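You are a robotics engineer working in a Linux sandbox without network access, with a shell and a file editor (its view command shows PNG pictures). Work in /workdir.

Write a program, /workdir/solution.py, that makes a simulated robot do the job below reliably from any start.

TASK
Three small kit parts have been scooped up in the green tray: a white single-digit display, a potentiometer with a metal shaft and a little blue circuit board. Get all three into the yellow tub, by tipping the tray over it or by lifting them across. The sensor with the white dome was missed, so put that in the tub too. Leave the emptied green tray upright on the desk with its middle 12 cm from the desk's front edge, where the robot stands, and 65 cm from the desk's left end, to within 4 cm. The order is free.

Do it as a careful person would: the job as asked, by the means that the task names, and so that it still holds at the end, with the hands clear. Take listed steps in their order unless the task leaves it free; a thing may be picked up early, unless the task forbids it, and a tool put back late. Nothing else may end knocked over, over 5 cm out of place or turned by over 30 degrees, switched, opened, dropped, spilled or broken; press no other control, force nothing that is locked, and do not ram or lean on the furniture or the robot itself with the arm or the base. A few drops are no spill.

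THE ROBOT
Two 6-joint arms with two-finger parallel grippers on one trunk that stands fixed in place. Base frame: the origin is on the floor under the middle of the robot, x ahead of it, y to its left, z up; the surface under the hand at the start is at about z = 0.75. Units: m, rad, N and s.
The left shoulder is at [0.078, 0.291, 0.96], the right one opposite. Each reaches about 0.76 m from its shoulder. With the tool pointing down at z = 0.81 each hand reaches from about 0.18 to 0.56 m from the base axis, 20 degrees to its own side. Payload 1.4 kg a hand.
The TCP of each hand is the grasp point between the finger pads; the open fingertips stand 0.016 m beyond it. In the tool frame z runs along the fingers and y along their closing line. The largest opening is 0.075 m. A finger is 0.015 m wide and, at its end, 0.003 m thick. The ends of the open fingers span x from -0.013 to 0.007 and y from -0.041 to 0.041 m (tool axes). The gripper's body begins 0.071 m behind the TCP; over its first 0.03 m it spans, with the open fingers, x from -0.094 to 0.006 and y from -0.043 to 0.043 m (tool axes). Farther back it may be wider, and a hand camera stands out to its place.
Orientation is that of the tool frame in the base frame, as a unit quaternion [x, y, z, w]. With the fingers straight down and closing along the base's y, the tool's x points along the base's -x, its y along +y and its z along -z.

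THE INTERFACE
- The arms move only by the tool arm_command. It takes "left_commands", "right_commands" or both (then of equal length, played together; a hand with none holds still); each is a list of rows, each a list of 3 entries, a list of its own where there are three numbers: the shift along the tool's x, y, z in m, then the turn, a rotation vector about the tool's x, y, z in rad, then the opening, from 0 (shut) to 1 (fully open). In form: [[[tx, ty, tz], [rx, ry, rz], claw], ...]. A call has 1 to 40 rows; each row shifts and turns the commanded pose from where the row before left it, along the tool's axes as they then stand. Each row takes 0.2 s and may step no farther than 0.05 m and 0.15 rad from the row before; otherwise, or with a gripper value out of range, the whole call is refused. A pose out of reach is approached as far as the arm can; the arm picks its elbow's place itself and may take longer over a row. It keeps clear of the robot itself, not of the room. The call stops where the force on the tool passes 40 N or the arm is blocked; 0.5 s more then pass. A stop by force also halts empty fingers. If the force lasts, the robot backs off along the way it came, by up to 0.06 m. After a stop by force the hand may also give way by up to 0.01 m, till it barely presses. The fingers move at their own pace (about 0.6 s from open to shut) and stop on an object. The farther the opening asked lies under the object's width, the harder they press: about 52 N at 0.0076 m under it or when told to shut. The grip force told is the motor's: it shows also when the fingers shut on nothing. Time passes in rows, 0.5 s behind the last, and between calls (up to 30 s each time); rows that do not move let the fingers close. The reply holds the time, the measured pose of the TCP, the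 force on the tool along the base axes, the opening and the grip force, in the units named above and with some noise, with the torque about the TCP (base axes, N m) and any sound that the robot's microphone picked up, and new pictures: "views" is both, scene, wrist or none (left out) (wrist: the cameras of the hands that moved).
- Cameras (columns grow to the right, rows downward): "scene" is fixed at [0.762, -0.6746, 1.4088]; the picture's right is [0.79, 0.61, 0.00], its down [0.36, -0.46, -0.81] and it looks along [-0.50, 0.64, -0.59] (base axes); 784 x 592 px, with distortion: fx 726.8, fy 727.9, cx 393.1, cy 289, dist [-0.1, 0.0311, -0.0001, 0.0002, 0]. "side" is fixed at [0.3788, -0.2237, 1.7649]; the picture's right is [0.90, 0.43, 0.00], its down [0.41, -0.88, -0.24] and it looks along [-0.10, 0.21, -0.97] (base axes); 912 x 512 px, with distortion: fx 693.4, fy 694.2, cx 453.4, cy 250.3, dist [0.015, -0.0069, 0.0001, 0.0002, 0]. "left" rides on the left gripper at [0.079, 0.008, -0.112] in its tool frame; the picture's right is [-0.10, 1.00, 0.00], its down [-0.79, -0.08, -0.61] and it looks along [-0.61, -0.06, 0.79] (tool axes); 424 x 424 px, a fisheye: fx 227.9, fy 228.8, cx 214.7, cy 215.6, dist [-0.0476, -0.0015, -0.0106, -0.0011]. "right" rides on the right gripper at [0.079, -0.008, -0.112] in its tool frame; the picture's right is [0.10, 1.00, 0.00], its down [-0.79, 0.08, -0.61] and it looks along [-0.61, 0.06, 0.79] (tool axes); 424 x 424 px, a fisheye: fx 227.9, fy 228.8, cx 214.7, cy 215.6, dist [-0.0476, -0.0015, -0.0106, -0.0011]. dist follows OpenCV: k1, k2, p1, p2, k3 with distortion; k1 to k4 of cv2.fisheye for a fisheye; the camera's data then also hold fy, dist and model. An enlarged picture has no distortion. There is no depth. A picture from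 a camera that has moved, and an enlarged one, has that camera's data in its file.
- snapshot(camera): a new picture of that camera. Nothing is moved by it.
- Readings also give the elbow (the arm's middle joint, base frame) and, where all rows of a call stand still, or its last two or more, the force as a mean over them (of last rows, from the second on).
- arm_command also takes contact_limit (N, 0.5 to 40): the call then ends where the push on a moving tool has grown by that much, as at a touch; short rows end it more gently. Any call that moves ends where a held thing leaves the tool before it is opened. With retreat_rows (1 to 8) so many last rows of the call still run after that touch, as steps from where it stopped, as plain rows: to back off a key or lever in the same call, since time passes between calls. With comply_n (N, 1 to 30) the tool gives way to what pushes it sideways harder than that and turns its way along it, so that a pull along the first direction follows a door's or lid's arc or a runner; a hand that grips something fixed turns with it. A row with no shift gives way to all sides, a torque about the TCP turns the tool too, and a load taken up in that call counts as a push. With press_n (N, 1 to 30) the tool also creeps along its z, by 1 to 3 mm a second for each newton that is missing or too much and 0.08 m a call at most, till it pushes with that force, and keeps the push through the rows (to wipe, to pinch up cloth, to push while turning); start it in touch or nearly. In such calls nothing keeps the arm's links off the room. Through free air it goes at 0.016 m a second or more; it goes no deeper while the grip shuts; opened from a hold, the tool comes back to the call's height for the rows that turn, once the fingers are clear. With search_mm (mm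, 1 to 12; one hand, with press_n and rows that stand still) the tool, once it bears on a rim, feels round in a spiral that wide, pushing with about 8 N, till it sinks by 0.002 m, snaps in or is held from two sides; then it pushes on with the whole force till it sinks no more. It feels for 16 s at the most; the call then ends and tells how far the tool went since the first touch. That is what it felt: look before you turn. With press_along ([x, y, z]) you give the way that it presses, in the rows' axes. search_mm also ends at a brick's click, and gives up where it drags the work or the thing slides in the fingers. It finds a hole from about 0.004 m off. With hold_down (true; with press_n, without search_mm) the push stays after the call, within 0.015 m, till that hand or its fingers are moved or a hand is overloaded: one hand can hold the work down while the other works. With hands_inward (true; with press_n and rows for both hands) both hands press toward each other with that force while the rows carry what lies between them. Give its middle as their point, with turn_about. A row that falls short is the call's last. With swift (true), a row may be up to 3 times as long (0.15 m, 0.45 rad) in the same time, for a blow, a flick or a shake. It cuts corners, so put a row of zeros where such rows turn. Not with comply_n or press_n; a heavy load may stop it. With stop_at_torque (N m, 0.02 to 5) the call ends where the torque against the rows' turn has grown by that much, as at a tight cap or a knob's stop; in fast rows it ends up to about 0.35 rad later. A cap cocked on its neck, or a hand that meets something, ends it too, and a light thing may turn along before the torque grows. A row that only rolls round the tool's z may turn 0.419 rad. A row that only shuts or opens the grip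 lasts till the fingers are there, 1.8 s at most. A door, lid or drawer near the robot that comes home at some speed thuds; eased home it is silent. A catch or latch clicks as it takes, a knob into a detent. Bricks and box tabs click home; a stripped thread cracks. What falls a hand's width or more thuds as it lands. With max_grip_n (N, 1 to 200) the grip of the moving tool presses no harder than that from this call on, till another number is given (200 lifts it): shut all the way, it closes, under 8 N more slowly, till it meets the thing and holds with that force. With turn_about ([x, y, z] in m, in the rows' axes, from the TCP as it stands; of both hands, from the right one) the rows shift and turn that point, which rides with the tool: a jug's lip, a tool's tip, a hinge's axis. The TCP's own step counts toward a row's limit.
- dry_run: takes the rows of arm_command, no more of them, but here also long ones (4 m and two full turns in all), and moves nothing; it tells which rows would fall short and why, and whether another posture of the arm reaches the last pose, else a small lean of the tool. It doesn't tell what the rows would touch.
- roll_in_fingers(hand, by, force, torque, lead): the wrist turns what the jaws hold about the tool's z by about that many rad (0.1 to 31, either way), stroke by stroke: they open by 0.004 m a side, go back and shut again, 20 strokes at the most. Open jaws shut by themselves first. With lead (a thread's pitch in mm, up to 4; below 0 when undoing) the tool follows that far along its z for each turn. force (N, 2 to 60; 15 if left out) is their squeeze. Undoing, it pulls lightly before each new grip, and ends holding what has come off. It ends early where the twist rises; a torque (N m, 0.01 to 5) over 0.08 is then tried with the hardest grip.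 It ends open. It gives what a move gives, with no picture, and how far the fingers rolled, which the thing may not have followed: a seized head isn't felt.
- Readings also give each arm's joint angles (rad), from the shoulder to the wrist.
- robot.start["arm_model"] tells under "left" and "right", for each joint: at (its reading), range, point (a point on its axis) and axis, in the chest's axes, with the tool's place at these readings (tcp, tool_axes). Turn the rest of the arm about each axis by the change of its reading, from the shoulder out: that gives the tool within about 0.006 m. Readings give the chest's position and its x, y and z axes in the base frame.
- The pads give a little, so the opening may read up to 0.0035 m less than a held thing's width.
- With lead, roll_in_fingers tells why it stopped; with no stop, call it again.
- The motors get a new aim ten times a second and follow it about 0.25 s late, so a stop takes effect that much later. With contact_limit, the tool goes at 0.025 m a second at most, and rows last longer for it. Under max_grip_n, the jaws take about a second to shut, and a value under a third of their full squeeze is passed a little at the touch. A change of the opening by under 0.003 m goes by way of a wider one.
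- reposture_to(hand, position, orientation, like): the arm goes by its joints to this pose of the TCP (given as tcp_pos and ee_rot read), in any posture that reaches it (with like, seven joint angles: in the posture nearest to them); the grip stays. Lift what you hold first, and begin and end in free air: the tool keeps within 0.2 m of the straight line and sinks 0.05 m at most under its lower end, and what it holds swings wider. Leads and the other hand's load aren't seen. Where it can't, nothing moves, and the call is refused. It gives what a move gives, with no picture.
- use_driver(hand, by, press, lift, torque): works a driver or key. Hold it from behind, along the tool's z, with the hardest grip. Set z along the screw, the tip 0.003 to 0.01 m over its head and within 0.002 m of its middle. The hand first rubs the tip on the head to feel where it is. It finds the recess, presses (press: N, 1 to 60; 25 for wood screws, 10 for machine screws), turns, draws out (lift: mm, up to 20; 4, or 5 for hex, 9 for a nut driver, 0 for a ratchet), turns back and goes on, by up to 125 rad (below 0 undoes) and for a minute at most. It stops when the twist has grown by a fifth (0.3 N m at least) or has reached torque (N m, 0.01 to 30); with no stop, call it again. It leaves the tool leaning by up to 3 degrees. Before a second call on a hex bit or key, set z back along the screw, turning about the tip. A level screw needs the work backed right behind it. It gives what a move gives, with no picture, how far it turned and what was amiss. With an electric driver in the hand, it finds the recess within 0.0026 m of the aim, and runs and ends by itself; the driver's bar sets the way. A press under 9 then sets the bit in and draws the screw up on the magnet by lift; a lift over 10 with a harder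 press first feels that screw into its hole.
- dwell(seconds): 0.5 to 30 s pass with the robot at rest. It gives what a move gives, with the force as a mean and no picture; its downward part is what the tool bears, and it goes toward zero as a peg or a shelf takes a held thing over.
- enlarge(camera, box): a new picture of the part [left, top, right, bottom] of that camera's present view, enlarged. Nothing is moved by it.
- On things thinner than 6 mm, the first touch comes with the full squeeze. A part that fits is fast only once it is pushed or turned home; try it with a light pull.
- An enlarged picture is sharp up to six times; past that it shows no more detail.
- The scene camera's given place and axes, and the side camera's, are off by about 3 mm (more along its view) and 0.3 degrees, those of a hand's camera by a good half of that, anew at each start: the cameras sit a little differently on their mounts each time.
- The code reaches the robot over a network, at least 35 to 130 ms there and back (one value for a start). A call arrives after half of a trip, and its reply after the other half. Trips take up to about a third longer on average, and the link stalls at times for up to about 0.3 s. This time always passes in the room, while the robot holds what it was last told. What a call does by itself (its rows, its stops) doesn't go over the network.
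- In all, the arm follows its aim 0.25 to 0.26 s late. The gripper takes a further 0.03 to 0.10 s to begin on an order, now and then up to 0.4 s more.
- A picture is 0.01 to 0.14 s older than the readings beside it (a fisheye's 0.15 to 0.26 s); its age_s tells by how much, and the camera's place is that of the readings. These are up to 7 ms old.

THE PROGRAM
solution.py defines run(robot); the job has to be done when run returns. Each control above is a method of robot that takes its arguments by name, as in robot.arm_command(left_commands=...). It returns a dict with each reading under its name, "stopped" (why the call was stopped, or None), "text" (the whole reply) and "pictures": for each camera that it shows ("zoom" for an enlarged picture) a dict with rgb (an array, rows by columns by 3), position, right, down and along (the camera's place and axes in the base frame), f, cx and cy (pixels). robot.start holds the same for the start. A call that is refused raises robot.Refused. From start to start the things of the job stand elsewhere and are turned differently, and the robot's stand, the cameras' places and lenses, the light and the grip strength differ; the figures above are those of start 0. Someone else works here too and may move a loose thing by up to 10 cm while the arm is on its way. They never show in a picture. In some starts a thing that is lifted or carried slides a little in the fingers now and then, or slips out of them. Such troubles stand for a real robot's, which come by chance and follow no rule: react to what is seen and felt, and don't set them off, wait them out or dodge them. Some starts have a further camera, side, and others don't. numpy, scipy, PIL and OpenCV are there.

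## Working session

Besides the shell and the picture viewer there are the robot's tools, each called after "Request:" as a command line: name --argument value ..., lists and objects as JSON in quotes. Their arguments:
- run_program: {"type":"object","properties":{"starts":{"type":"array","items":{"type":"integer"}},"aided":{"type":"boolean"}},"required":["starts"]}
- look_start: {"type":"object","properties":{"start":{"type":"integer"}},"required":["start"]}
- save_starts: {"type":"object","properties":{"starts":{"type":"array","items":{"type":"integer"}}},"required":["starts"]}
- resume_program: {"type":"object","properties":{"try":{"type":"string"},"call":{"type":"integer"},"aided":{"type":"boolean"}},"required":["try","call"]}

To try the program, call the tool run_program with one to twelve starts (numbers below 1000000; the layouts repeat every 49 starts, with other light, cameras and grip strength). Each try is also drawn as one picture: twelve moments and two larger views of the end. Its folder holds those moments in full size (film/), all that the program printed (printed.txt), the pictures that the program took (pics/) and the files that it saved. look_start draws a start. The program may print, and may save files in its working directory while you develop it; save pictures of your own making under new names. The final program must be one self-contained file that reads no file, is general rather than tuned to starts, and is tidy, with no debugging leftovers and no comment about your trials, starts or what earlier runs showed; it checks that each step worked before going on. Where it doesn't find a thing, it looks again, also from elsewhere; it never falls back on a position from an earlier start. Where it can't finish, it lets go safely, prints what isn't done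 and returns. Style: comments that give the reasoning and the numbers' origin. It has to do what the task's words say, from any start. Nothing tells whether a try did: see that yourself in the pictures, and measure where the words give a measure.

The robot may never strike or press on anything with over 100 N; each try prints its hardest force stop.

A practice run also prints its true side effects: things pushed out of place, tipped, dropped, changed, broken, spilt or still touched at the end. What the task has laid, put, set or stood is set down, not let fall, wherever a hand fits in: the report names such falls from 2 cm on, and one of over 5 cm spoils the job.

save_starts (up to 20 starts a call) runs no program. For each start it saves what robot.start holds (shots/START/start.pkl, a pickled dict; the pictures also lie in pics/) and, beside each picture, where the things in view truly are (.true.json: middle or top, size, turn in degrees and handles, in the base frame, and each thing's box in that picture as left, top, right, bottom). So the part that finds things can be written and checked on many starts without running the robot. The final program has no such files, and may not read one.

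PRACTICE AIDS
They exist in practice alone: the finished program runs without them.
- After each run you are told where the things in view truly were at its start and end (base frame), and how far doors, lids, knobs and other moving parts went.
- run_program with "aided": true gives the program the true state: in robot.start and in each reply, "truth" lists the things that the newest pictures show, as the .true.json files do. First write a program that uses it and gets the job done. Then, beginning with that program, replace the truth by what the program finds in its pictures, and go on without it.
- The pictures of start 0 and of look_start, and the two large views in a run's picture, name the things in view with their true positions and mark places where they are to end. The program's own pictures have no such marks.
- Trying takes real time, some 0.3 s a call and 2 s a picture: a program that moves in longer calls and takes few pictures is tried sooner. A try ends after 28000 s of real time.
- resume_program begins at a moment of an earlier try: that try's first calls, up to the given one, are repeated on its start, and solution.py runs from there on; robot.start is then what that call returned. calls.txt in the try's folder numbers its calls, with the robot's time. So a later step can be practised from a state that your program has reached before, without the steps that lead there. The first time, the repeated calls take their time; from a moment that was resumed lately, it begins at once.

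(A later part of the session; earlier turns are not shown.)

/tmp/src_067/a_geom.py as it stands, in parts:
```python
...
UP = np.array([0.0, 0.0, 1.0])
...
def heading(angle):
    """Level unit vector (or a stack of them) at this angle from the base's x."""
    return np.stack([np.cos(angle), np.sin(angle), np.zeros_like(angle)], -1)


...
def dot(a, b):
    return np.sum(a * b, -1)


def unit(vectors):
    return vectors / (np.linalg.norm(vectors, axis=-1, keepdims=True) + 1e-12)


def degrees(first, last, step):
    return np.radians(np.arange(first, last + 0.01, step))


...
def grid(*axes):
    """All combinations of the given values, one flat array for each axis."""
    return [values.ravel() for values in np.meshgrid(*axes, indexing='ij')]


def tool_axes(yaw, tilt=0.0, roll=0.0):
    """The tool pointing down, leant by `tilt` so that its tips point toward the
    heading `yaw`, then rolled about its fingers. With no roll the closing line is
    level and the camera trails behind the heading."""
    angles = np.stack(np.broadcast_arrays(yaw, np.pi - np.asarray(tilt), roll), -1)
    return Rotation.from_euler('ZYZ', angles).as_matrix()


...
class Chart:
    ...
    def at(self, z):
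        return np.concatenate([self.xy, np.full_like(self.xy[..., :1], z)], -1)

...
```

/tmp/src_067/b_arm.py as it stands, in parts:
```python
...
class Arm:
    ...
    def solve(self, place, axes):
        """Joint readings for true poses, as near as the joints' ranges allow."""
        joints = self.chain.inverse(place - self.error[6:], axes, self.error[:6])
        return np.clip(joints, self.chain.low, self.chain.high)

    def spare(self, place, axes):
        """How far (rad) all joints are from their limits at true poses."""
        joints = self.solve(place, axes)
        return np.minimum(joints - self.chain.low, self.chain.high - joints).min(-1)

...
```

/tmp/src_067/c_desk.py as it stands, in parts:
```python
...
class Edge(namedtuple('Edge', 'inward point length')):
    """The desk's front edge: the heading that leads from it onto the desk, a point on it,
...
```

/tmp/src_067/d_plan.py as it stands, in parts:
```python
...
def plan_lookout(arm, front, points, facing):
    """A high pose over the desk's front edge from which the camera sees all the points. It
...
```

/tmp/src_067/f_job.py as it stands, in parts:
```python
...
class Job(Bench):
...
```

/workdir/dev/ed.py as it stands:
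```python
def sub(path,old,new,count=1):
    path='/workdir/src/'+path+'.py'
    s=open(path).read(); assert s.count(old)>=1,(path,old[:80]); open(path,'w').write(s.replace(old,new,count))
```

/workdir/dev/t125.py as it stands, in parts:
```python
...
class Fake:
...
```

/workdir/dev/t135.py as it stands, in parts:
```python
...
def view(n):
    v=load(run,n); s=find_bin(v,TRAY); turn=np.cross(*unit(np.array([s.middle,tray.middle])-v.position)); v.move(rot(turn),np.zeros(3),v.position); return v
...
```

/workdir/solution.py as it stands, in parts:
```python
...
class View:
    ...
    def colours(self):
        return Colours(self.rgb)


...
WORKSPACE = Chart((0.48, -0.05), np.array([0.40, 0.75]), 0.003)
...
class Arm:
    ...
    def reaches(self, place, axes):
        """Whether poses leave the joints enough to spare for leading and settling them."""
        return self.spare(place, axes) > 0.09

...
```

```bash
cd /workdir; cat dev/t125.py; grep -n "def spare" -B2 -A30 src/b_arm.py; grep -n "def reaches" -A15 src/b_arm.py; grep -n "plan_lookout" -B25 -A45 src/f_job.py
```

```text
from t123 import *
import f_job,sys
mm=lambda x:(np.asarray(x)*1000).round(1)
def raw(run,n):
    d=json.load(open(f'/workdir/runs/{run}/pics/{n}.json')); d['rgb']=np.array(Image.open(f'/workdir/runs/{run}/pics/{n}.png').convert('RGB')); return d
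class Fake:
    def __init__(s,run,st): s.run=run; s.start=start(st); s.Refused=Exception
    def goto(s,arm,n,width):
        s.pic=raw(s.run,n); v=View(s.pic); e=Arm(s,arm.side).eye
        ax=v.axes.T@e.axes; p=v.position-ax@e.position
        q=arm.chain.inverse(p,ax,np.zeros(6)); j=np.array(s.start[arm.side+'_joint angles']); j[Chain.JOINTS]=q
        s.r=dict(s.start); s.r.update({arm.side+'_tcp_pos':p,arm.side+'_ee_rot':Rotation.from_matrix(ax).as_quat(),arm.side+'_joint angles':j,arm.side+'_width':width}); arm.reading=s.r
    def dwell(s,**k): return s.r
    def enlarge(s,camera,box): return dict(pictures=dict(zoom=s.pic))
    def snapshot(s,camera): return dict(pictures={camera:s.pic})
def fits(F,J,arm,n,kind):
    F.goto(arm,n,.075); v=arm.look(J.bins[kind].middle,.1); g=find_bin(v,kind); t,s,sh=fit_rim(v,g,level=False)
    print(n,'guess',g.middle,'turn',np.degrees(t).round(1),'mid',(g.middle+s).round(3),'share %.2f'%sh); return v,g,t,s,sh
def cal(F,J,arm,n,kind):
    v,g,t,s,sh=fits(F,J,arm,n,kind)
    if sh>(.7 if arm.sightings else .5): J.calibrate(arm,v,kind,g.middle+s,rot(t)@g.axes); print('   cal',np.degrees(arm.error[:6]).round(1),mm(arm.error[6:]),J.bins[kind].middle)
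if __name__=='__main__':
    F=Fake('065_start5061',5061); J=Job(F); arm=J.arms[0]
    B={TRAY:Bin(TRAY,[.462,-.1612],np.radians(-45.2)),TUB:Bin(TUB,[.2023,-.1624],np.radians(132))}; J.bins=dict(B)
    F.goto(arm,'017_zoom',.075); print(arm.check_eye(),mm(arm.eye_error))
    for n,w in(('022_zoom','024_left'),('028_zoom','030_left'),('034_zoom','036_left'),('040_zoom',None)):
        cal(F,J,arm,n,TRAY)
        if w and not arm.sightings: F.goto(arm,w,.075); J.bins[TRAY]=find_bin(arm.look(),TRAY)
    cal(F,J,arm,'046_zoom',TUB); J.bins=dict(B)
    def look(n):
        F.goto(arm,n,.004); eye=arm.look(); seen=find_bin(eye,TRAY); print(n,seen and np.degrees(np.cross(*unit(np.array([seen.middle,J.bins[TRAY].middle])-eye.position))).round(2),eye.position)
    for a,b in(('058_left','062_zoom'),('066_left','070_zoom'),('074_left','078_zoom'),('082_left','086_zoom'),('090_left','093_zoom')):
        look(a); cal(F,J,arm,b,TRAY)
    J.bins=dict(B); look('103_left'); look('111_left')
175-        return np.clip(joints, self.chain.low, self.chain.high)
176-
177:    def spare(self, place, axes):
178-        """How far (rad) all joints are from their limits at true poses."""
179-        joints = self.solve(place, axes)
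180-        return np.minimum(joints - self.chain.low, self.chain.high - joints).min(-1)
181-
182-    def reaches(self, place, axes):
183-        """Whether poses leave the joints enough to spare for leading and settling them."""
184-        return self.spare(place, axes) > 0.09
185-
186-    def poses(self, joints):
187-        place, axes = self.chain.forward(joints + self.error[:6])
188-        return place + self.error[6:], axes
189-
190-    def _send(self, aims, **options):
191-        """Command these joint angles, one row each."""
192-        aims = np.clip(aims, self.chain.low - 0.05 * (np.arange(6) == 2), self.chain.high)
193-        for first in range(0, len(aims), 40):
194-            places, axes = self.chain.forward(np.vstack([self.aim, aims[first:first + 40]]))
195-            rows = [[((places[k + 1] - places[k]) @ axes[k]).tolist(),
196-                     rotvec(axes[k].T @ axes[k + 1]).tolist(),
197-                     min(self.opening / self.FULL_OPENING, 1.0)] for k in range(len(places) - 1)]
198-            swivel = self.motors[0]
199-            self.reading = self.robot.arm_command(**{f'{self.side}_commands': rows}, **options)
200-            # A long way may have turned back, so there its last sense counts.
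201-            turned = self.sense[0] if np.ptp(aims[:, 0]) > 0.03 else self.motors[0] - swivel
202-            self.trail = np.clip(self.trail + turned, -self.BACKLASH, self.BACKLASH)
203-            self.aim = aims[first + len(rows) - 1]
204-            if self.reading['stopped']:
205-                # After a stop the robot aims at the pose that it reads.
206-                self.aim, self.sense = self.motors, np.zeros(6)
207-                raise Trouble(f"the {self.side} arm was stopped: {self.reading['stopped']}")
182:    def reaches(self, place, axes):
183-        """Whether poses leave the joints enough to spare for leading and settling them."""
184-        return self.spare(place, axes) > 0.09
185-
186-    def poses(self, joints):
187-        place, axes = self.chain.forward(joints + self.error[:6])
188-        return place + self.error[6:], axes
189-
190-    def _send(self, aims, **options):
191-        """Command these joint angles, one row each."""
192-        aims = np.clip(aims, self.chain.low - 0.05 * (np.arange(6) == 2), self.chain.high)
193-        for first in range(0, len(aims), 40):
194-            places, axes = self.chain.forward(np.vstack([self.aim, aims[first:first + 40]]))
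195-            rows = [[((places[k + 1] - places[k]) @ axes[k]).tolist(),
196-                     rotvec(axes[k].T @ axes[k + 1]).tolist(),
197-                     min(self.opening / self.FULL_OPENING, 1.0)] for k in range(len(places) - 1)]
185-        known = self.bins[kind]
186-        view = arm.look(known.middle, kind.length / 2 + 0.04)
187-        # Fingers and beam hide much of the rim, so a fifth has to do at the known place.
188-        return refined(view, known, 0.2) or refined(view, find_bin(view, kind), 0.4)
189-
190-    def confirm(self, arm, kind, plan):
191-        """Check that a bin has not been moved while the hand came. Gives the plan, moved
192-        along by what small difference there is, or None if the bin needs a new look."""
193-        known, found = self.bins[kind], self.glance(arm, kind)
194-        # If that new look has just been had, the rim cannot be seen from here at all.
195-        hidden, self.unseen = self.unseen, not found
196-        if not found:
197-            return plan if hidden else None
198-        self.bins[kind] = found
199-        twist = wrap(found.yaw - known.yaw, kind.period)
200-        if np.linalg.norm(found.middle - known.middle) + kind.length / 2 * abs(twist) > 0.012:
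201-            return None
202-        turn = rot(twist * UP)
203-        return plan._replace(place=found.middle + turn @ (plan.place - known.middle), axes=turn @ plan.axes)
204-
205-    def lookout(self, arm, front, points, facing=0.0):
206-        """Go where both the tray and these points show. Gives the means to take pictures
207-        there, or None. Their camera is turned until the tray shows in its known place, so
208-        the hand's own tilt drops out."""
209-        tray = self.bins[TRAY]
210:        plan = plan_lookout(arm, front, np.vstack([tray.middle, points]), facing)
211-        arm.opening = plan.opening
212-        travel(arm, self.obstacles(), plan.place, plan.axes)
213-        eye = arm.look()
214-        seen = find_bin(eye, TRAY)
215-        if not seen:
216-            return None
217-        turn = np.cross(*unit(np.array([seen.middle, tray.middle]) - eye.position))
218-
219-        def look(*around):
220-            view = arm.look(*around)
221-            view.move(rot(turn), np.zeros(3), view.position)
222-            return view
223-
224-        return look if np.linalg.norm(turn) < np.radians(3) else None
225-
226-
227-# ---------------------------------------------------------------- the job
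228-
229-FROM_FRONT, FROM_LEFT, PARTS = 0.12, 0.65, 3
230-# Seen at a slant from the hand, the desk's end shows about this much nearer than it is.
231-HIDDEN_END = 0.010
232-# Shut jaws that read less than this hold none of the small things.
233-EMPTY = 0.003
234-# What a hand has taken, 'part' or 'sensor', its points in tool axes and the grasp that took it.
235-Load = namedtuple('Load', 'arm points grasp what')
236-
237-
238-def apart(places, others):
239-    return [place for place in places if all(np.linalg.norm(place - other) > 0.02 for other in others)]
240-
241-
242-class Job(Bench):
243-    def __init__(self, robot):
244-        super().__init__(robot)
245-        self.goal = self.sensor = self.parts = self.carrier = None
246-        self.load = self.let_go = None
247-        # By 'part' and 'sensor': how many are in the tub, and where one may have gone astray.
248-        self.done, self.lost_at = Counter(), {}
249-        self.filled, self.spots, self.shun = 0.0, [], []
250-        self.not_sensor, self.not_stray = [], []
251-        self.before = {}
252-        self.shaken, self.checked, self.tries = False, False, Counter()
253-
254-    def begin(self):
255-        self.survey()
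```

```bash
cd /workdir; grep -n "lookout(" -B32 -A40 src/f_job.py | sed -n 1,220p; cat runs/069*/printed.txt | tail -40; cat dev/t123.py | head -30
```

```text
173-        doubt = np.array([0.008, 0.008, 0.02, 0.004, 0.004, 0.001])
174-        if not unmoved:
175-            doubt[2:5] = 1.0
176-        arm.learn(righting, true.middle + righting @ (place - middle) - place, doubt)
177-        change = arm.pose[1] @ tool.T
178-        long_side = change @ axes[:, 0]
179-        found = Bin(kind, arm.pose[0] + change @ (middle - place), np.arctan2(long_side[1], long_side[0]))
180-        view.move(found.axes @ axes.T, found.middle - middle, middle)
181-        self.bins[kind] = found
182-
183-    def glance(self, arm, kind):
184-        """A bin as it shows from where the hand is, or None."""
185-        known = self.bins[kind]
186-        view = arm.look(known.middle, kind.length / 2 + 0.04)
187-        # Fingers and beam hide much of the rim, so a fifth has to do at the known place.
188-        return refined(view, known, 0.2) or refined(view, find_bin(view, kind), 0.4)
189-
190-    def confirm(self, arm, kind, plan):
191-        """Check that a bin has not been moved while the hand came. Gives the plan, moved
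192-        along by what small difference there is, or None if the bin needs a new look."""
193-        known, found = self.bins[kind], self.glance(arm, kind)
194-        # If that new look has just been had, the rim cannot be seen from here at all.
195-        hidden, self.unseen = self.unseen, not found
196-        if not found:
197-            return plan if hidden else None
198-        self.bins[kind] = found
199-        twist = wrap(found.yaw - known.yaw, kind.period)
200-        if np.linalg.norm(found.middle - known.middle) + kind.length / 2 * abs(twist) > 0.012:
201-            return None
202-        turn = rot(twist * UP)
203-        return plan._replace(place=found.middle + turn @ (plan.place - known.middle), axes=turn @ plan.axes)
204-
205:    def lookout(self, arm, front, points, facing=0.0):
206-        """Go where both the tray and these points show. Gives the means to take pictures
207-        there, or None. Their camera is turned until the tray shows in its known place, so
208-        the hand's own tilt drops out."""
209-        tray = self.bins[TRAY]
210:        plan = plan_lookout(arm, front, np.vstack([tray.middle, points]), facing)
211-        arm.opening = plan.opening
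212-        travel(arm, self.obstacles(), plan.place, plan.axes)
213-        eye = arm.look()
214-        seen = find_bin(eye, TRAY)
215-        if not seen:
216-            return None
217-        turn = np.cross(*unit(np.array([seen.middle, tray.middle]) - eye.position))
218-
219-        def look(*around):
220-            view = arm.look(*around)
221-            view.move(rot(turn), np.zeros(3), view.position)
222-            return view
223-
224-        return look if np.linalg.norm(turn) < np.radians(3) else None
225-
226-
227-# ---------------------------------------------------------------- the job
228-
229-FROM_FRONT, FROM_LEFT, PARTS = 0.12, 0.65, 3
230-# Seen at a slant from the hand, the desk's end shows about this much nearer than it is.
231-HIDDEN_END = 0.010
232-# Shut jaws that read less than this hold none of the small things.
233-EMPTY = 0.003
234-# What a hand has taken, 'part' or 'sensor', its points in tool axes and the grasp that took it.
235-Load = namedtuple('Load', 'arm points grasp what')
236-
237-
238-def apart(places, others):
239-    return [place for place in places if all(np.linalg.norm(place - other) > 0.02 for other in others)]
240-
241-
242-class Job(Bench):
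243-    def __init__(self, robot):
244-        super().__init__(robot)
245-        self.goal = self.sensor = self.parts = self.carrier = None
246-        self.load = self.let_go = None
247-        # By 'part' and 'sensor': how many are in the tub, and where one may have gone astray.
248-        self.done, self.lost_at = Counter(), {}
249-        self.filled, self.spots, self.shun = 0.0, [], []
250-        self.not_sensor, self.not_stray = [], []
251-        self.before = {}
252-        self.shaken, self.checked, self.tries = False, False, Counter()
253-
254-    def begin(self):
255-        self.survey()
256-        for view in self.fixed.values():
257-            self.ground.add(view)
258-            self.ground.add_box(view)
259-        self.before = {name: Ground.lay_out(view, self.bins.values()) for name, view in self.fixed.items()}
260-
261-    # The tray
262-
263-    def front_views(self, arm):
264-        """Sets of pictures that may show the desk's front edge: the fixed cameras', then the
265-        hand's, looking along and across a guess at it."""
266-        yield self.fixed.values()
267-        guess = Edge(0.0, np.r_[self.bins[TRAY].middle[:2] - [0.2, 0], DESK], 0.0)
268-        for facing, inward, left in ((-np.pi / 2, -0.05, [0.5, 0.25, 0.0]), (0.0, 0.08, 0.7),
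269-                                     (-np.pi / 2, 0.0, [0.0, -0.25]), (0.0, 0.08, 0.4)):
270:            if look := self.lookout(arm, guess, guess.at(inward, left), facing):
271-                yield [look()]
272-            else:
273-                self.inspect(arm, TRAY)
274-
275-    def measure_front(self, arm):
276-        """Chance lines, such as the side of a thing on the desk, are under 0.3 m long. If no
277-        picture shows more, the longest line has to show in two of them."""
278-        edges = []
279-        for views in self.front_views(arm):
280-            edges += [find_front(view, self.bins[TRAY]) for view in views]
281-            front, *others = sorted(edges, key=lambda edge: -edge.length)
282-            if front.length > 0.33:
283-                return front
284-        if not any(abs((other.at(0, [-0.15, 0.15]) - front.point) @ heading(front.inward)).max() < 0.03
285-                   for other in others):
286-            raise Trouble("the desk's front edge was not seen")
287-        return front
288-
289-    def find_goal(self):
290-        """Measure the tray's goal from the desk's edges; two pictures must agree on the end."""
291-        arm = self.use(self.arms[0])
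292-        front, goals = self.measure_front(arm), []
293-        for expected in FROM_LEFT + np.array([0.05, -0.1, 0.2, -0.25, 0.0]):
294:            look = self.lookout(arm, front, front.at(0.08, expected))
295-            end = look and find_end(look(), front, 0.15, 1.2, 0.018)
296-            if not end:
297-                self.inspect(arm, TRAY)
298-                continue
299-            # Only an enlarged picture tells the end from the skirting, 2 cm beyond it in the view.
300-            end = find_end(look(front.at(0.1, end), 0.13), front, end - 0.06, end + 0.06, 0.009) or end
301-            goal = front.at(FROM_FRONT, end + HIDDEN_END - FROM_LEFT)
302-            for other in goals:
303-                if np.linalg.norm(goal - other) < 0.025:
304-                    if not self.survey():
305-                        raise Trouble('a bin was moved while the desk was measured from it')
306-                    self.goal = (goal + other) / 2
307-                    return
308-            goals.append(goal)
309-        raise Trouble("the desk's left end was not seen")
310-
311-    def tray_off(self):
312-        return np.linalg.norm((self.bins[TRAY].middle - self.goal)[:2])
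313-
314-    def hover(self, arm, plan, obstacles):
315-        """Wait over the start of the run-in. From there on shoulder and elbow each keep
316-        turning one way, which makes their friction foreseeable."""
317-        arm.opening = plan.opening
318-        travel(arm, obstacles, plan.place - RUN_IN * plan.axes[:, 2] + HOVER * UP, plan.axes)
319-
320-    def approach(self, arm, plan, start=None):
321-        """Come in two stages, so that the hand is in line before it is among things; unless
322-        told otherwise it runs in along its fingers. Tells how far short it stayed."""
323-        start = plan.place - RUN_IN * plan.axes[:, 2] if start is None else start
324-        for _ in range(3):
325-            arm.glide(start, plan.axes)
326-            arm.anchor()
327-            off = arm.settle(start, plan.axes)
328-            arm.anchor()
329-            if off < 0.005:
330-                break
331-            arm.rise(start[2] + HOVER)
332-        else:
333-            raise Trouble(f'the {arm.side} hand did not come into line')
334-        arm.glide(plan.place, plan.axes, speed=0.03)
plan 17.32371894321254 [0.2334 0.1999 1.05  ]  17.3 y 164 t 20 r-180 Edge(inward=np.float64(-0.008726646259971648), point=array([0.1574, 0.1137, 0.75  ]), length=np.float64(0.565796771800518)) [[0.3934 0.1117 0.7742]
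 [0.2435 0.813  0.75  ]] [ 0.078   0.0089 -0.1108] [[-0.0977  0.9952  0.002 ]
 [-0.7886 -0.0762 -0.6102]
 [-0.6071 -0.0612  0.7923]] [ 0.0191 -0.0082 -0.0049 -0.0879  0.0624  0.0815 -0.0228  0.0019 -0.0046]
end None
from data import *
from f_job import *
from PIL import Image
def load(run,n):
    d=json.load(open(f'/workdir/runs/{run}/pics/{n}.json')); d['rgb']=np.array(Image.open(f'/workdir/runs/{run}/pics/{n}.png').convert('RGB')); return View(d)
if __name__=='__main__':
  import os
  for run in('065_start5061','066_start5061'):
    for f in sorted(glob.glob(f'/workdir/runs/{run}/pics/*.png'))[:60]:
        n=os.path.basename(f)[:-4]
        if int(n[:3])>121 or int(n[:3])<7: continue
        v=load(run,n); o=[]
        for k,c in((TRAY,[.461,-.164]),(TUB,[.202,-.167])):
            b=find_bin(v,k); o+=[None if not b else ((b.middle[:2]-c)*1000).round()]
        print(run[:3],n,v.position.round(3),v.axes[2].round(2),*o)
```

```bash
cd /workdir/dev; cat > t130.py <<'E'
from t125 import *
import d_plan
from d_plan import *
F=Fake('065_start5061',37); J=Job(F); arm=J.arms[0]
def plans(arm, front, points, facing):
    bearing, span, height, turn, tilt = grid(degrees(-30, 80, 10), np.linspace(0.2, 0.55, 8),
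                                             np.linspace(1.0, 1.2, 5), degrees(-45, 45, 15),
                                             degrees(-30, 20, 5))
    axes = tool_axes(front.inward + facing + turn, tilt)
    places = arm.chain.base * [1, 1, 0] + span[:, None] * heading(bearing) + height[:, None] * UP
    sights = (points - places[:, None]) @ axes - arm.eye.position
    ahead, aside, down = np.moveaxis(sights * [-1, 1, 1], -1, 0)
    behind_fingers = (ahead > 0.45 * down) & (abs(aside) < 0.4 * down)
    near_border = np.maximum(np.arccos(unit(sights) @ arm.eye.axes[2]) - 0.8, 0)
    costs = (10 * abs(np.diff(np.log(dot(sights, sights)))[:, 0]) - 10 * height + abs(tilt) + abs(turn)
             + 10 * abs((places - front.point) @ heading(front.inward) - 0.15)
             + (5 * behind_fingers + 30 * near_border).sum(1))
    sp=arm.spare(places,axes)
    old=(height>1.04)&(abs(np.degrees(tilt))<21)&(np.round(np.degrees(tilt))%10==0)
    for name,m in(('old .2',old&(sp>.2)),('old .14',old&(sp>.14)),('old .09',old&(sp>.09)),('fine .2',(height>1.04)&(sp>.2)),('fine .09',(height>1.04)&(sp>.09)),('low .2',sp>.2),('any',sp>-9)):
        b=np.where(m,costs,np.inf).argmin()
        print('  ',name,'%.1f'%costs[b],places[b].round(3),np.degrees([turn[b],tilt[b]]).round(),'spare %.2f'%sp[b],np.degrees(arm.solve(places[b],axes[b])).round())
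front=Edge(-0.0087,np.array([0.1574,0.1137,0.75]),.5); tray=np.array([0.3934,0.1117,0.7742])
print(np.degrees(arm.chain.low).round(),np.degrees(arm.chain.high).round())
for err in([0.0191,-0.0082,-0.0049,-0.0879,0.0624,0.0815,-0.0228,0.0019,-0.0046],np.zeros(9)):
    arm.error=np.array(err)
    for e in(.7,.55,.85):
        print(e); plans(arm,front,np.vstack([tray,front.at(.08,e)]),0.)
E
python t130.py
```

```text
[-148.  -88.   33.  -88.    2. -118.] [173. 118. 175.  88. 178. 118.]
0.7
   old .2 18.1 [0.233 0.2   1.   ] [-45. -30.] spare 0.00 [ 33.  23.  84.  88.  92. -15.]
   old .14 -4.6 [0.252 0.461 1.05 ] [15. 20.] spare 0.14 [-39.  -7.  94.  80.  79. -27.]
   old .09 -6.7 [0.213 0.428 1.05 ] [15. 20.] spare 0.10 [-38. -17. 102.  82.  79. -26.]
   fine .2 18.1 [0.233 0.2   1.   ] [-45. -30.] spare 0.00 [ 33.  23.  84.  88.  92. -15.]
   fine .09 -6.7 [0.213 0.428 1.05 ] [15. 20.] spare 0.10 [-38. -17. 102.  82.  79. -26.]
   low .2 -7.8 [0.189 0.453 1.   ] [15. 15.] spare 0.20 [-46. -16. 112.  76.  79. -34.]
   any -11.3 [0.32 0.45 1.2 ] [  0. -10.] spare 0.00 [-24.  12.  34.  88.  90. -27.]
0.55
   old .2 10.3 [0.233 0.2   1.   ] [-45. -30.] spare 0.00 [ 33.  23.  84.  88.  92. -15.]
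   old .14 -5.2 [0.295 0.385 1.05 ] [15. 20.] spare 0.17 [-19.  -6.  94.  78.  85.  -8.]
   old .09 -7.9 [0.248 0.368 1.05 ] [15. 20.] spare 0.13 [-19. -17. 102.  81.  85.  -8.]
   fine .2 10.3 [0.233 0.2   1.   ] [-45. -30.] spare 0.00 [ 33.  23.  84.  88.  92. -15.]
   fine .09 -7.9 [0.248 0.368 1.05 ] [15. 20.] spare 0.13 [-19. -17. 102.  81.  85.  -8.]
   low .2 -8.3 [0.248 0.368 1.   ] [15. 15.] spare 0.25 [-19. -15. 112.  74.  86.  -8.]
   any -11.6 [0.295 0.385 1.2  ] [  0. -10.] spare 0.00 [-15.  12.  34.  88.  89. -19.]
0.85
   old .2 24.4 [0.233 0.2   1.   ] [-45. -30.] spare 0.00 [ 33.  23.  84.  88.  92. -15.]
   old .14 1.8 [0.252 0.461 1.05 ] [15. 20.] spare 0.14 [-39.  -7.  94.  80.  79. -27.]
   old .09 -1.5 [0.221 0.491 1.05 ] [15. 20.] spare 0.11 [-49.  -6.  94.  82.  76. -36.]
   fine .2 24.4 [0.233 0.2   1.   ] [-45. -30.] spare 0.00 [ 33.  23.  84.  88.  92. -15.]
   fine .09 -1.5 [0.221 0.491 1.05 ] [15. 20.] spare 0.11 [-49.  -6.  94.  82.  76. -36.]
   low .2 -4.9 [0.146 0.535 1.   ] [15. 20.] spare 0.22 [-69.  -8. 106.  75.  70. -56.]
   any -11.1 [0.253 0.53  1.2  ] [  0. -10.] spare 0.00 [-39.  12.  34.  88.  93. -43.]
0.7
   old .2 -4.6 [0.252 0.461 1.05 ] [15. 20.] spare 0.23 [-42. -11.  98.  75.  81. -26.]
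   old .14 -8.3 [0.189 0.453 1.05 ] [15. 20.] spare 0.14 [-53. -20. 104.  80.  78. -37.]
   old .09 -8.3 [0.189 0.453 1.05 ] [15. 20.] spare 0.14 [-53. -20. 104.  80.  78. -37.]
   fine .2 -4.6 [0.252 0.461 1.05 ] [15. 20.] spare 0.23 [-42. -11.  98.  75.  81. -26.]
   fine .09 -8.4 [0.189 0.453 1.05 ] [15. 15.] spare 0.09 [-50. -17. 101.  83.  81. -35.]
   low .2 -8.0 [0.252 0.461 1.   ] [15.  5.] spare 0.21 [-37.  -0. 100.  76.  88. -23.]
   any -11.3 [0.32 0.45 1.2 ] [  0. -10.] spare 0.00 [-24.  13.  34.  88.  94. -24.]
0.55
   old .2 -7.9 [0.248 0.368 1.05 ] [15. 20.] spare 0.21 [-20. -22. 106.  76.  88.  -6.]
   old .14 -7.9 [0.248 0.368 1.05 ] [15. 20.] spare 0.21 [-20. -22. 106.  76.  88.  -6.]
   old .09 -8.9 [0.295 0.385 1.05 ] [15. 10.] spare 0.10 [-20.  -2.  90.  83.  89.  -5.]
   fine .2 -7.9 [0.248 0.368 1.05 ] [15. 20.] spare 0.21 [-20. -22. 106.  76.  88.  -6.]
   fine .09 -9.0 [0.248 0.368 1.05 ] [15. 15.] spare 0.14 [-20. -17. 102.  80.  89.  -5.]
   low .2 -9.0 [0.295 0.385 1.   ] [15.  5.] spare 0.22 [-19.   0.  99.  76.  90.  -5.]
   any -11.6 [0.295 0.385 1.2  ] [  0. -10.] spare 0.00 [-15.  13.  34.  88.  93. -16.]
0.85
   old .2 -0.1 [0.253 0.53  1.05 ] [15. 20.] spare 0.21 [-52.   1.  87.  76.  78. -36.]
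   old .14 -4.9 [0.185 0.516 1.05 ] [15. 20.] spare 0.15 [-63.  -9.  96.  79.  75. -46.]
   old .09 -6.1 [0.146 0.535 1.05 ] [15. 20.] spare 0.10 [-73.  -7.  94.  82.  73. -57.]
   fine .2 -2.3 [0.112 0.595 1.05 ] [-45. -30.] spare 0.23 [ -57.   -7.  105.   75.  119. -104.]
   fine .09 -6.5 [0.185 0.516 1.05 ] [15. 15.] spare 0.10 [-60.  -6.  93.  82.  79. -45.]
   low .2 -6.5 [0.129 0.488 1.   ] [15. 15.] spare 0.22 [-70. -18. 114.  75.  78. -55.]
   any -11.1 [0.253 0.53  1.2  ] [  0. -10.] spare 0.00 [-41.  13.  34.  88.  97. -41.]
```

```bash
cd /workdir/dev; cat > /tmp/e1.py <<'E'
from ed import sub
sub('d_plan',"""np.linspace(1.05, 1.2, 4), degrees(-45, 45, 15),""","""np.linspace(1.0, 1.2, 5), degrees(-45, 45, 15),""")
sub('d_plan',"""    best = np.where(arm.spare(places, axes) > 0.2, costs, np.inf).argmin()
""","""    # The wrist is near its limit up there. Less than 0.2 rad to spare, or else the lowest
    # height, is taken only to get the points into view.
    costs += 100 * np.maximum(0.2 - arm.spare(places, axes), 0) + 10 * (height == height.min())
    best = np.where(arm.reaches(places, axes), costs, np.inf).argmin()
""")
sub('c_desk',"""        colours, grow = view.colours, WORKSPACE.grow
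        bright =""","""        colours, grow = view.colours, WORKSPACE.grow
        if not colours.wood.any():
            return
        bright =""")
E
PYTHONPATH=. python /tmp/e1.py; cd /workdir; python dev/build.py; python /tmp/unused.py; python -c "import solution"; awk 'length>120' solution.py; cp solution.py /tmp/final_070.py; cp -r src /tmp/src_070
cd dev; cat > t131.py <<'E'
from t125 import *
from d_plan import *
F=Fake('065_start5061',37); J=Job(F); arm=J.arms[0]
front=Edge(-0.0087,np.array([0.1574,0.1137,0.75]),.5); tray=np.array([0.3934,0.1117,0.7742])
E=np.array([0.0191,-0.0082,-0.0049,-0.0879,0.0624,0.0815,-0.0228,0.0019,-0.0046])
for k in(-1,0,.5,1,1.5,2):
    arm.error=k*E
    for e in(.7,.55,.85):
        p=plan_lookout(arm,front,np.vstack([tray,front.at(.08,e)]),0.); print(k,e,'%.1f'%p.cost,p.place.round(3),p.axes[:,2].round(2),'%.2f'%arm.spare(p.place,p.axes))
E
python t131.py; cd /workdir; grep -n "def goal_test" -A30 dev/watch.py; printf "import sys\nsys.path.insert(0,'/workdir/dev')\nimport watch\ndef run(robot):\n    watch.goal_test(robot)\n" > solution.py
```

```text
[]
-1 0.7 -8.3 [0.189 0.453 1.05 ] [ 0.33  0.09 -0.94] 0.21
-1 0.55 -8.4 [0.295 0.385 1.05 ] [ 0.17  0.04 -0.98] 0.19
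-1 0.85 -4.9 [0.185 0.516 1.05 ] [ 0.33  0.09 -0.94] 0.23
0 0.7 -4.6 [0.252 0.461 1.05 ] [ 0.33  0.09 -0.94] 0.23
0 0.55 -7.9 [0.248 0.368 1.05 ] [ 0.33  0.09 -0.94] 0.21
0 0.85 -1.0 [0.221 0.491 1.05 ] [ 0.33  0.09 -0.94] 0.20
0.5 0.7 -3.1 [0.252 0.461 1.05 ] [ 0.33  0.09 -0.94] 0.19
0.5 0.55 -5.2 [0.295 0.385 1.05 ] [ 0.33  0.09 -0.94] 0.22
0.5 0.85 2.2 [0.221 0.491 1.05 ] [ 0.3   0.17 -0.94] 0.20
1 0.7 1.3 [0.252 0.461 1.05 ] [ 0.33  0.09 -0.94] 0.14
1 0.55 -2.3 [0.295 0.385 1.05 ] [ 0.33  0.09 -0.94] 0.17
1 0.85 5.1 [0.146 0.535 1.   ] [ 0.33  0.09 -0.94] 0.22
1.5 0.7 2.5 [0.189 0.453 1.   ] [ 0.33  0.09 -0.94] 0.23
1.5 0.55 2.6 [0.295 0.385 1.05 ] [ 0.33  0.09 -0.94] 0.12
1.5 0.85 6.6 [0.146 0.535 1.   ] [ 0.33  0.09 -0.94] 0.18
2 0.7 3.6 [0.189 0.453 1.   ] [ 0.33  0.09 -0.94] 0.19
2 0.55 2.7 [0.248 0.368 1.   ] [ 0.33  0.09 -0.94] 0.24
2 0.85 7.8 [0.185 0.516 1.   ] [ 0.33  0.09 -0.94] 0.19
310:def goal_test(robot,side=True):
311-    S=Spy(robot,side); J=Job(S); instrument(S,J); T=S.T
312-    import c_bins
313-    for m in (f_job,d_plan):
314-        if hasattr(m,'find_bin'): trace(S,m,'find_bin',after=lambda r,v,k:v.fisheye and k is TRAY and (S.note('  wide tray',r and mm(r.middle-J.bins[TRAY].middle),r and np.degrees(np.cross(*unit(np.array([r.middle,J.bins[TRAY].middle])-v.position))).round(2)),keep(S,'look0',v,tray=(J.bins[TRAY].middle,J.bins[TRAY].yaw),joints=J.arms[0].joints,error=J.arms[0].error,pose=J.arms[0].pose)))
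315-    try:
316-        J.begin()
317-        for k in range(3):
318-            try: J.find_goal(); break
319-            except Trouble as t: print('Trouble',t); J.recover()
320-        D=deskf(T); a=np.radians(T['desk']['yaw']+90); print('goal err',mm((J.goal-D(.28,.1))@rot(UP*a))[:2],'t',round(S.t))
321-    except Exception: S.note(traceback.format_exc()); print('CRASH',traceback.format_exc()[-200:])
322-    dump()
323-
324-def look_test(robot):
325-    S=Spy(robot,True); J=Job(S); instrument(S,J)
326-    def pl(r,arm,front,points,facing): print('plan',r.cost,r.place,eul(r,arm),front,points,arm.eye.position,arm.eye.axes,arm.error)
327-    trace(S,f_job,'plan_lookout',after=pl)
328-    def stop(r,*a): print('end',r); raise Enough
329-    trace(S,f_job,'find_end',after=stop)
330-    try: J.begin(); J.find_goal()
331-    except Enough: pass
332-    except Exception: print(traceback.format_exc()[-300:])
333-    dump()
```

Request:
run_program --starts '[6064]' --aided true

```text
start 6064: the program ran to its end; ended at 61 s after 47 calls; force stops 0; side effects: none; picture: runs/070_start6064/film.png
truly, at the start (base frame, m): motion sensor middle [0.619, -0.107, 0.764], turned -34.0 degrees; spent cell tub top [0.294, -0.111, 0.752], turned 91.0 degrees; motor driver board middle [0.437, 0.1, 0.76], turned -90.0 degrees; single-digit display middle [0.375, 0.097, 0.759], turned -90.0 degrees; potentiometer middle [0.406, 0.105, 0.762], turned -90.0 degrees; parts tray middle [0.392, 0.11, 0.763], turned 0.0 degrees; desk middle [0.65, -0.2, 0.375], turned -90.0 degrees; potentiometer shaft middle [0.418, 0.1, 0.762], turned to 0.0 degrees (shut 0.0, open 300.0); remote right key middle [0.515, -0.37, 0.759], slid to -0.0 (shut 0.0, open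 0.0); remote three key middle [0.511, -0.352, 0.759], slid to -0.0 (shut 0.0, open 0.0); remote six key middle [0.509, -0.342, 0.759], slid to -0.0 (shut 0.0, open 0.0); remote nine key middle [0.506, -0.332, 0.759], slid to -0.0 (shut 0.0, open 0.0); remote hash key middle [0.504, -0.323, 0.759], slid to -0.0 (shut 0.0, open 0.0); remote up key middle [0.528, -0.378, 0.759], slid to -0.0 (shut 0.0, open 0.0); remote ok key middle [0.526, -0.368, 0.759], slid to -0.0 (shut 0.0, open 0.0); remote down key middle [0.523, -0.359, 0.759], slid to -0.0 (shut 0.0, open 0.0)
truly, at the end (base frame, m): motion sensor middle [0.619, -0.107, 0.764], turned -34.0 degrees; spent cell tub top [0.294, -0.111, 0.752], turned 91.0 degrees; motor driver board middle [0.437, 0.1, 0.76], turned -90.0 degrees; single-digit display middle [0.375, 0.097, 0.759], turned -90.0 degrees; potentiometer middle [0.406, 0.105, 0.762], turned -90.0 degrees; parts tray middle [0.392, 0.11, 0.763], turned 0.0 degrees; desk middle [0.65, -0.2, 0.375], turned -90.0 degrees; remote right key middle [0.515, -0.37, 0.759], slid to -0.0 (shut 0.0, open 0.0); remote three key middle [0.511, -0.352, 0.759], slid to -0.0 (shut 0.0, open 0.0); remote six key middle [0.509, -0.342, 0.759], slid to -0.0 (shut 0.0, open 0.0); remote nine key middle [0.506, -0.332, 0.759], slid to -0.0 (shut 0.0, open 0.0); remote up key middle [0.528, -0.378, 0.759], slid to -0.0 (shut 0.0, open 0.0); remote ok key middle [0.526, -0.368, 0.759], slid to -0.0 (shut 0.0, open 0.0); remote hash key middle [0.504, -0.323, 0.759], slid to -0.0 (shut 0.0, open 0.0); remote down key middle [0.523, -0.359, 0.759], slid to -0.0 (shut 0.0, open 0.0); pliers middle [0.492, 0.66, 0.758], turned -98.0 degrees
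truly, parts that move: potentiometer shaft turns from 0 (shut) to 300 (open) degrees: 0 at the start, 0 to 0 on the way, 0 at the end; remote right key slides from 0 (shut) to 0 (open) mm: -0 at the start, -0 to -0 on the way, -0 at the end; remote three key slides from 0 (shut) to 0 (open) mm: -0 at the start, -0 to -0 on the way, -0 at the end; remote six key slides from 0 (shut) to 0 (open) mm: -0 at the start, -0 to -0 on the way, -0 at the end; remote nine key slides from 0 (shut) to 0 (open) mm: -0 at the start, -0 to -0 on the way, -0 at the end; remote hash key slides from 0 (shut) to 0 (open) mm: -0 at the start, -0 to -0 on the way, -0 at the end; remote up key slides from 0 (shut) to 0 (open) mm: -0 at the start, -0 to -0 on the way, -0 at the end; remote ok key slides from 0 (shut) to 0 (open) mm: -0 at the start, -0 to -0 on the way, -0 at the end
goal err [-2.7  2.7] t 58
```

```bash
cd /workdir; cp /tmp/final_070.py solution.py; tail -20 runs/070*/printed.txt
```

```text
goal err [-2.7  2.7] t 58
```

```bash
cd /workdir; cmp solution.py /tmp/final_070.py && echo same; ls runs | grep -c "start70[0-9][0-9]"
```

```text
same
0
```

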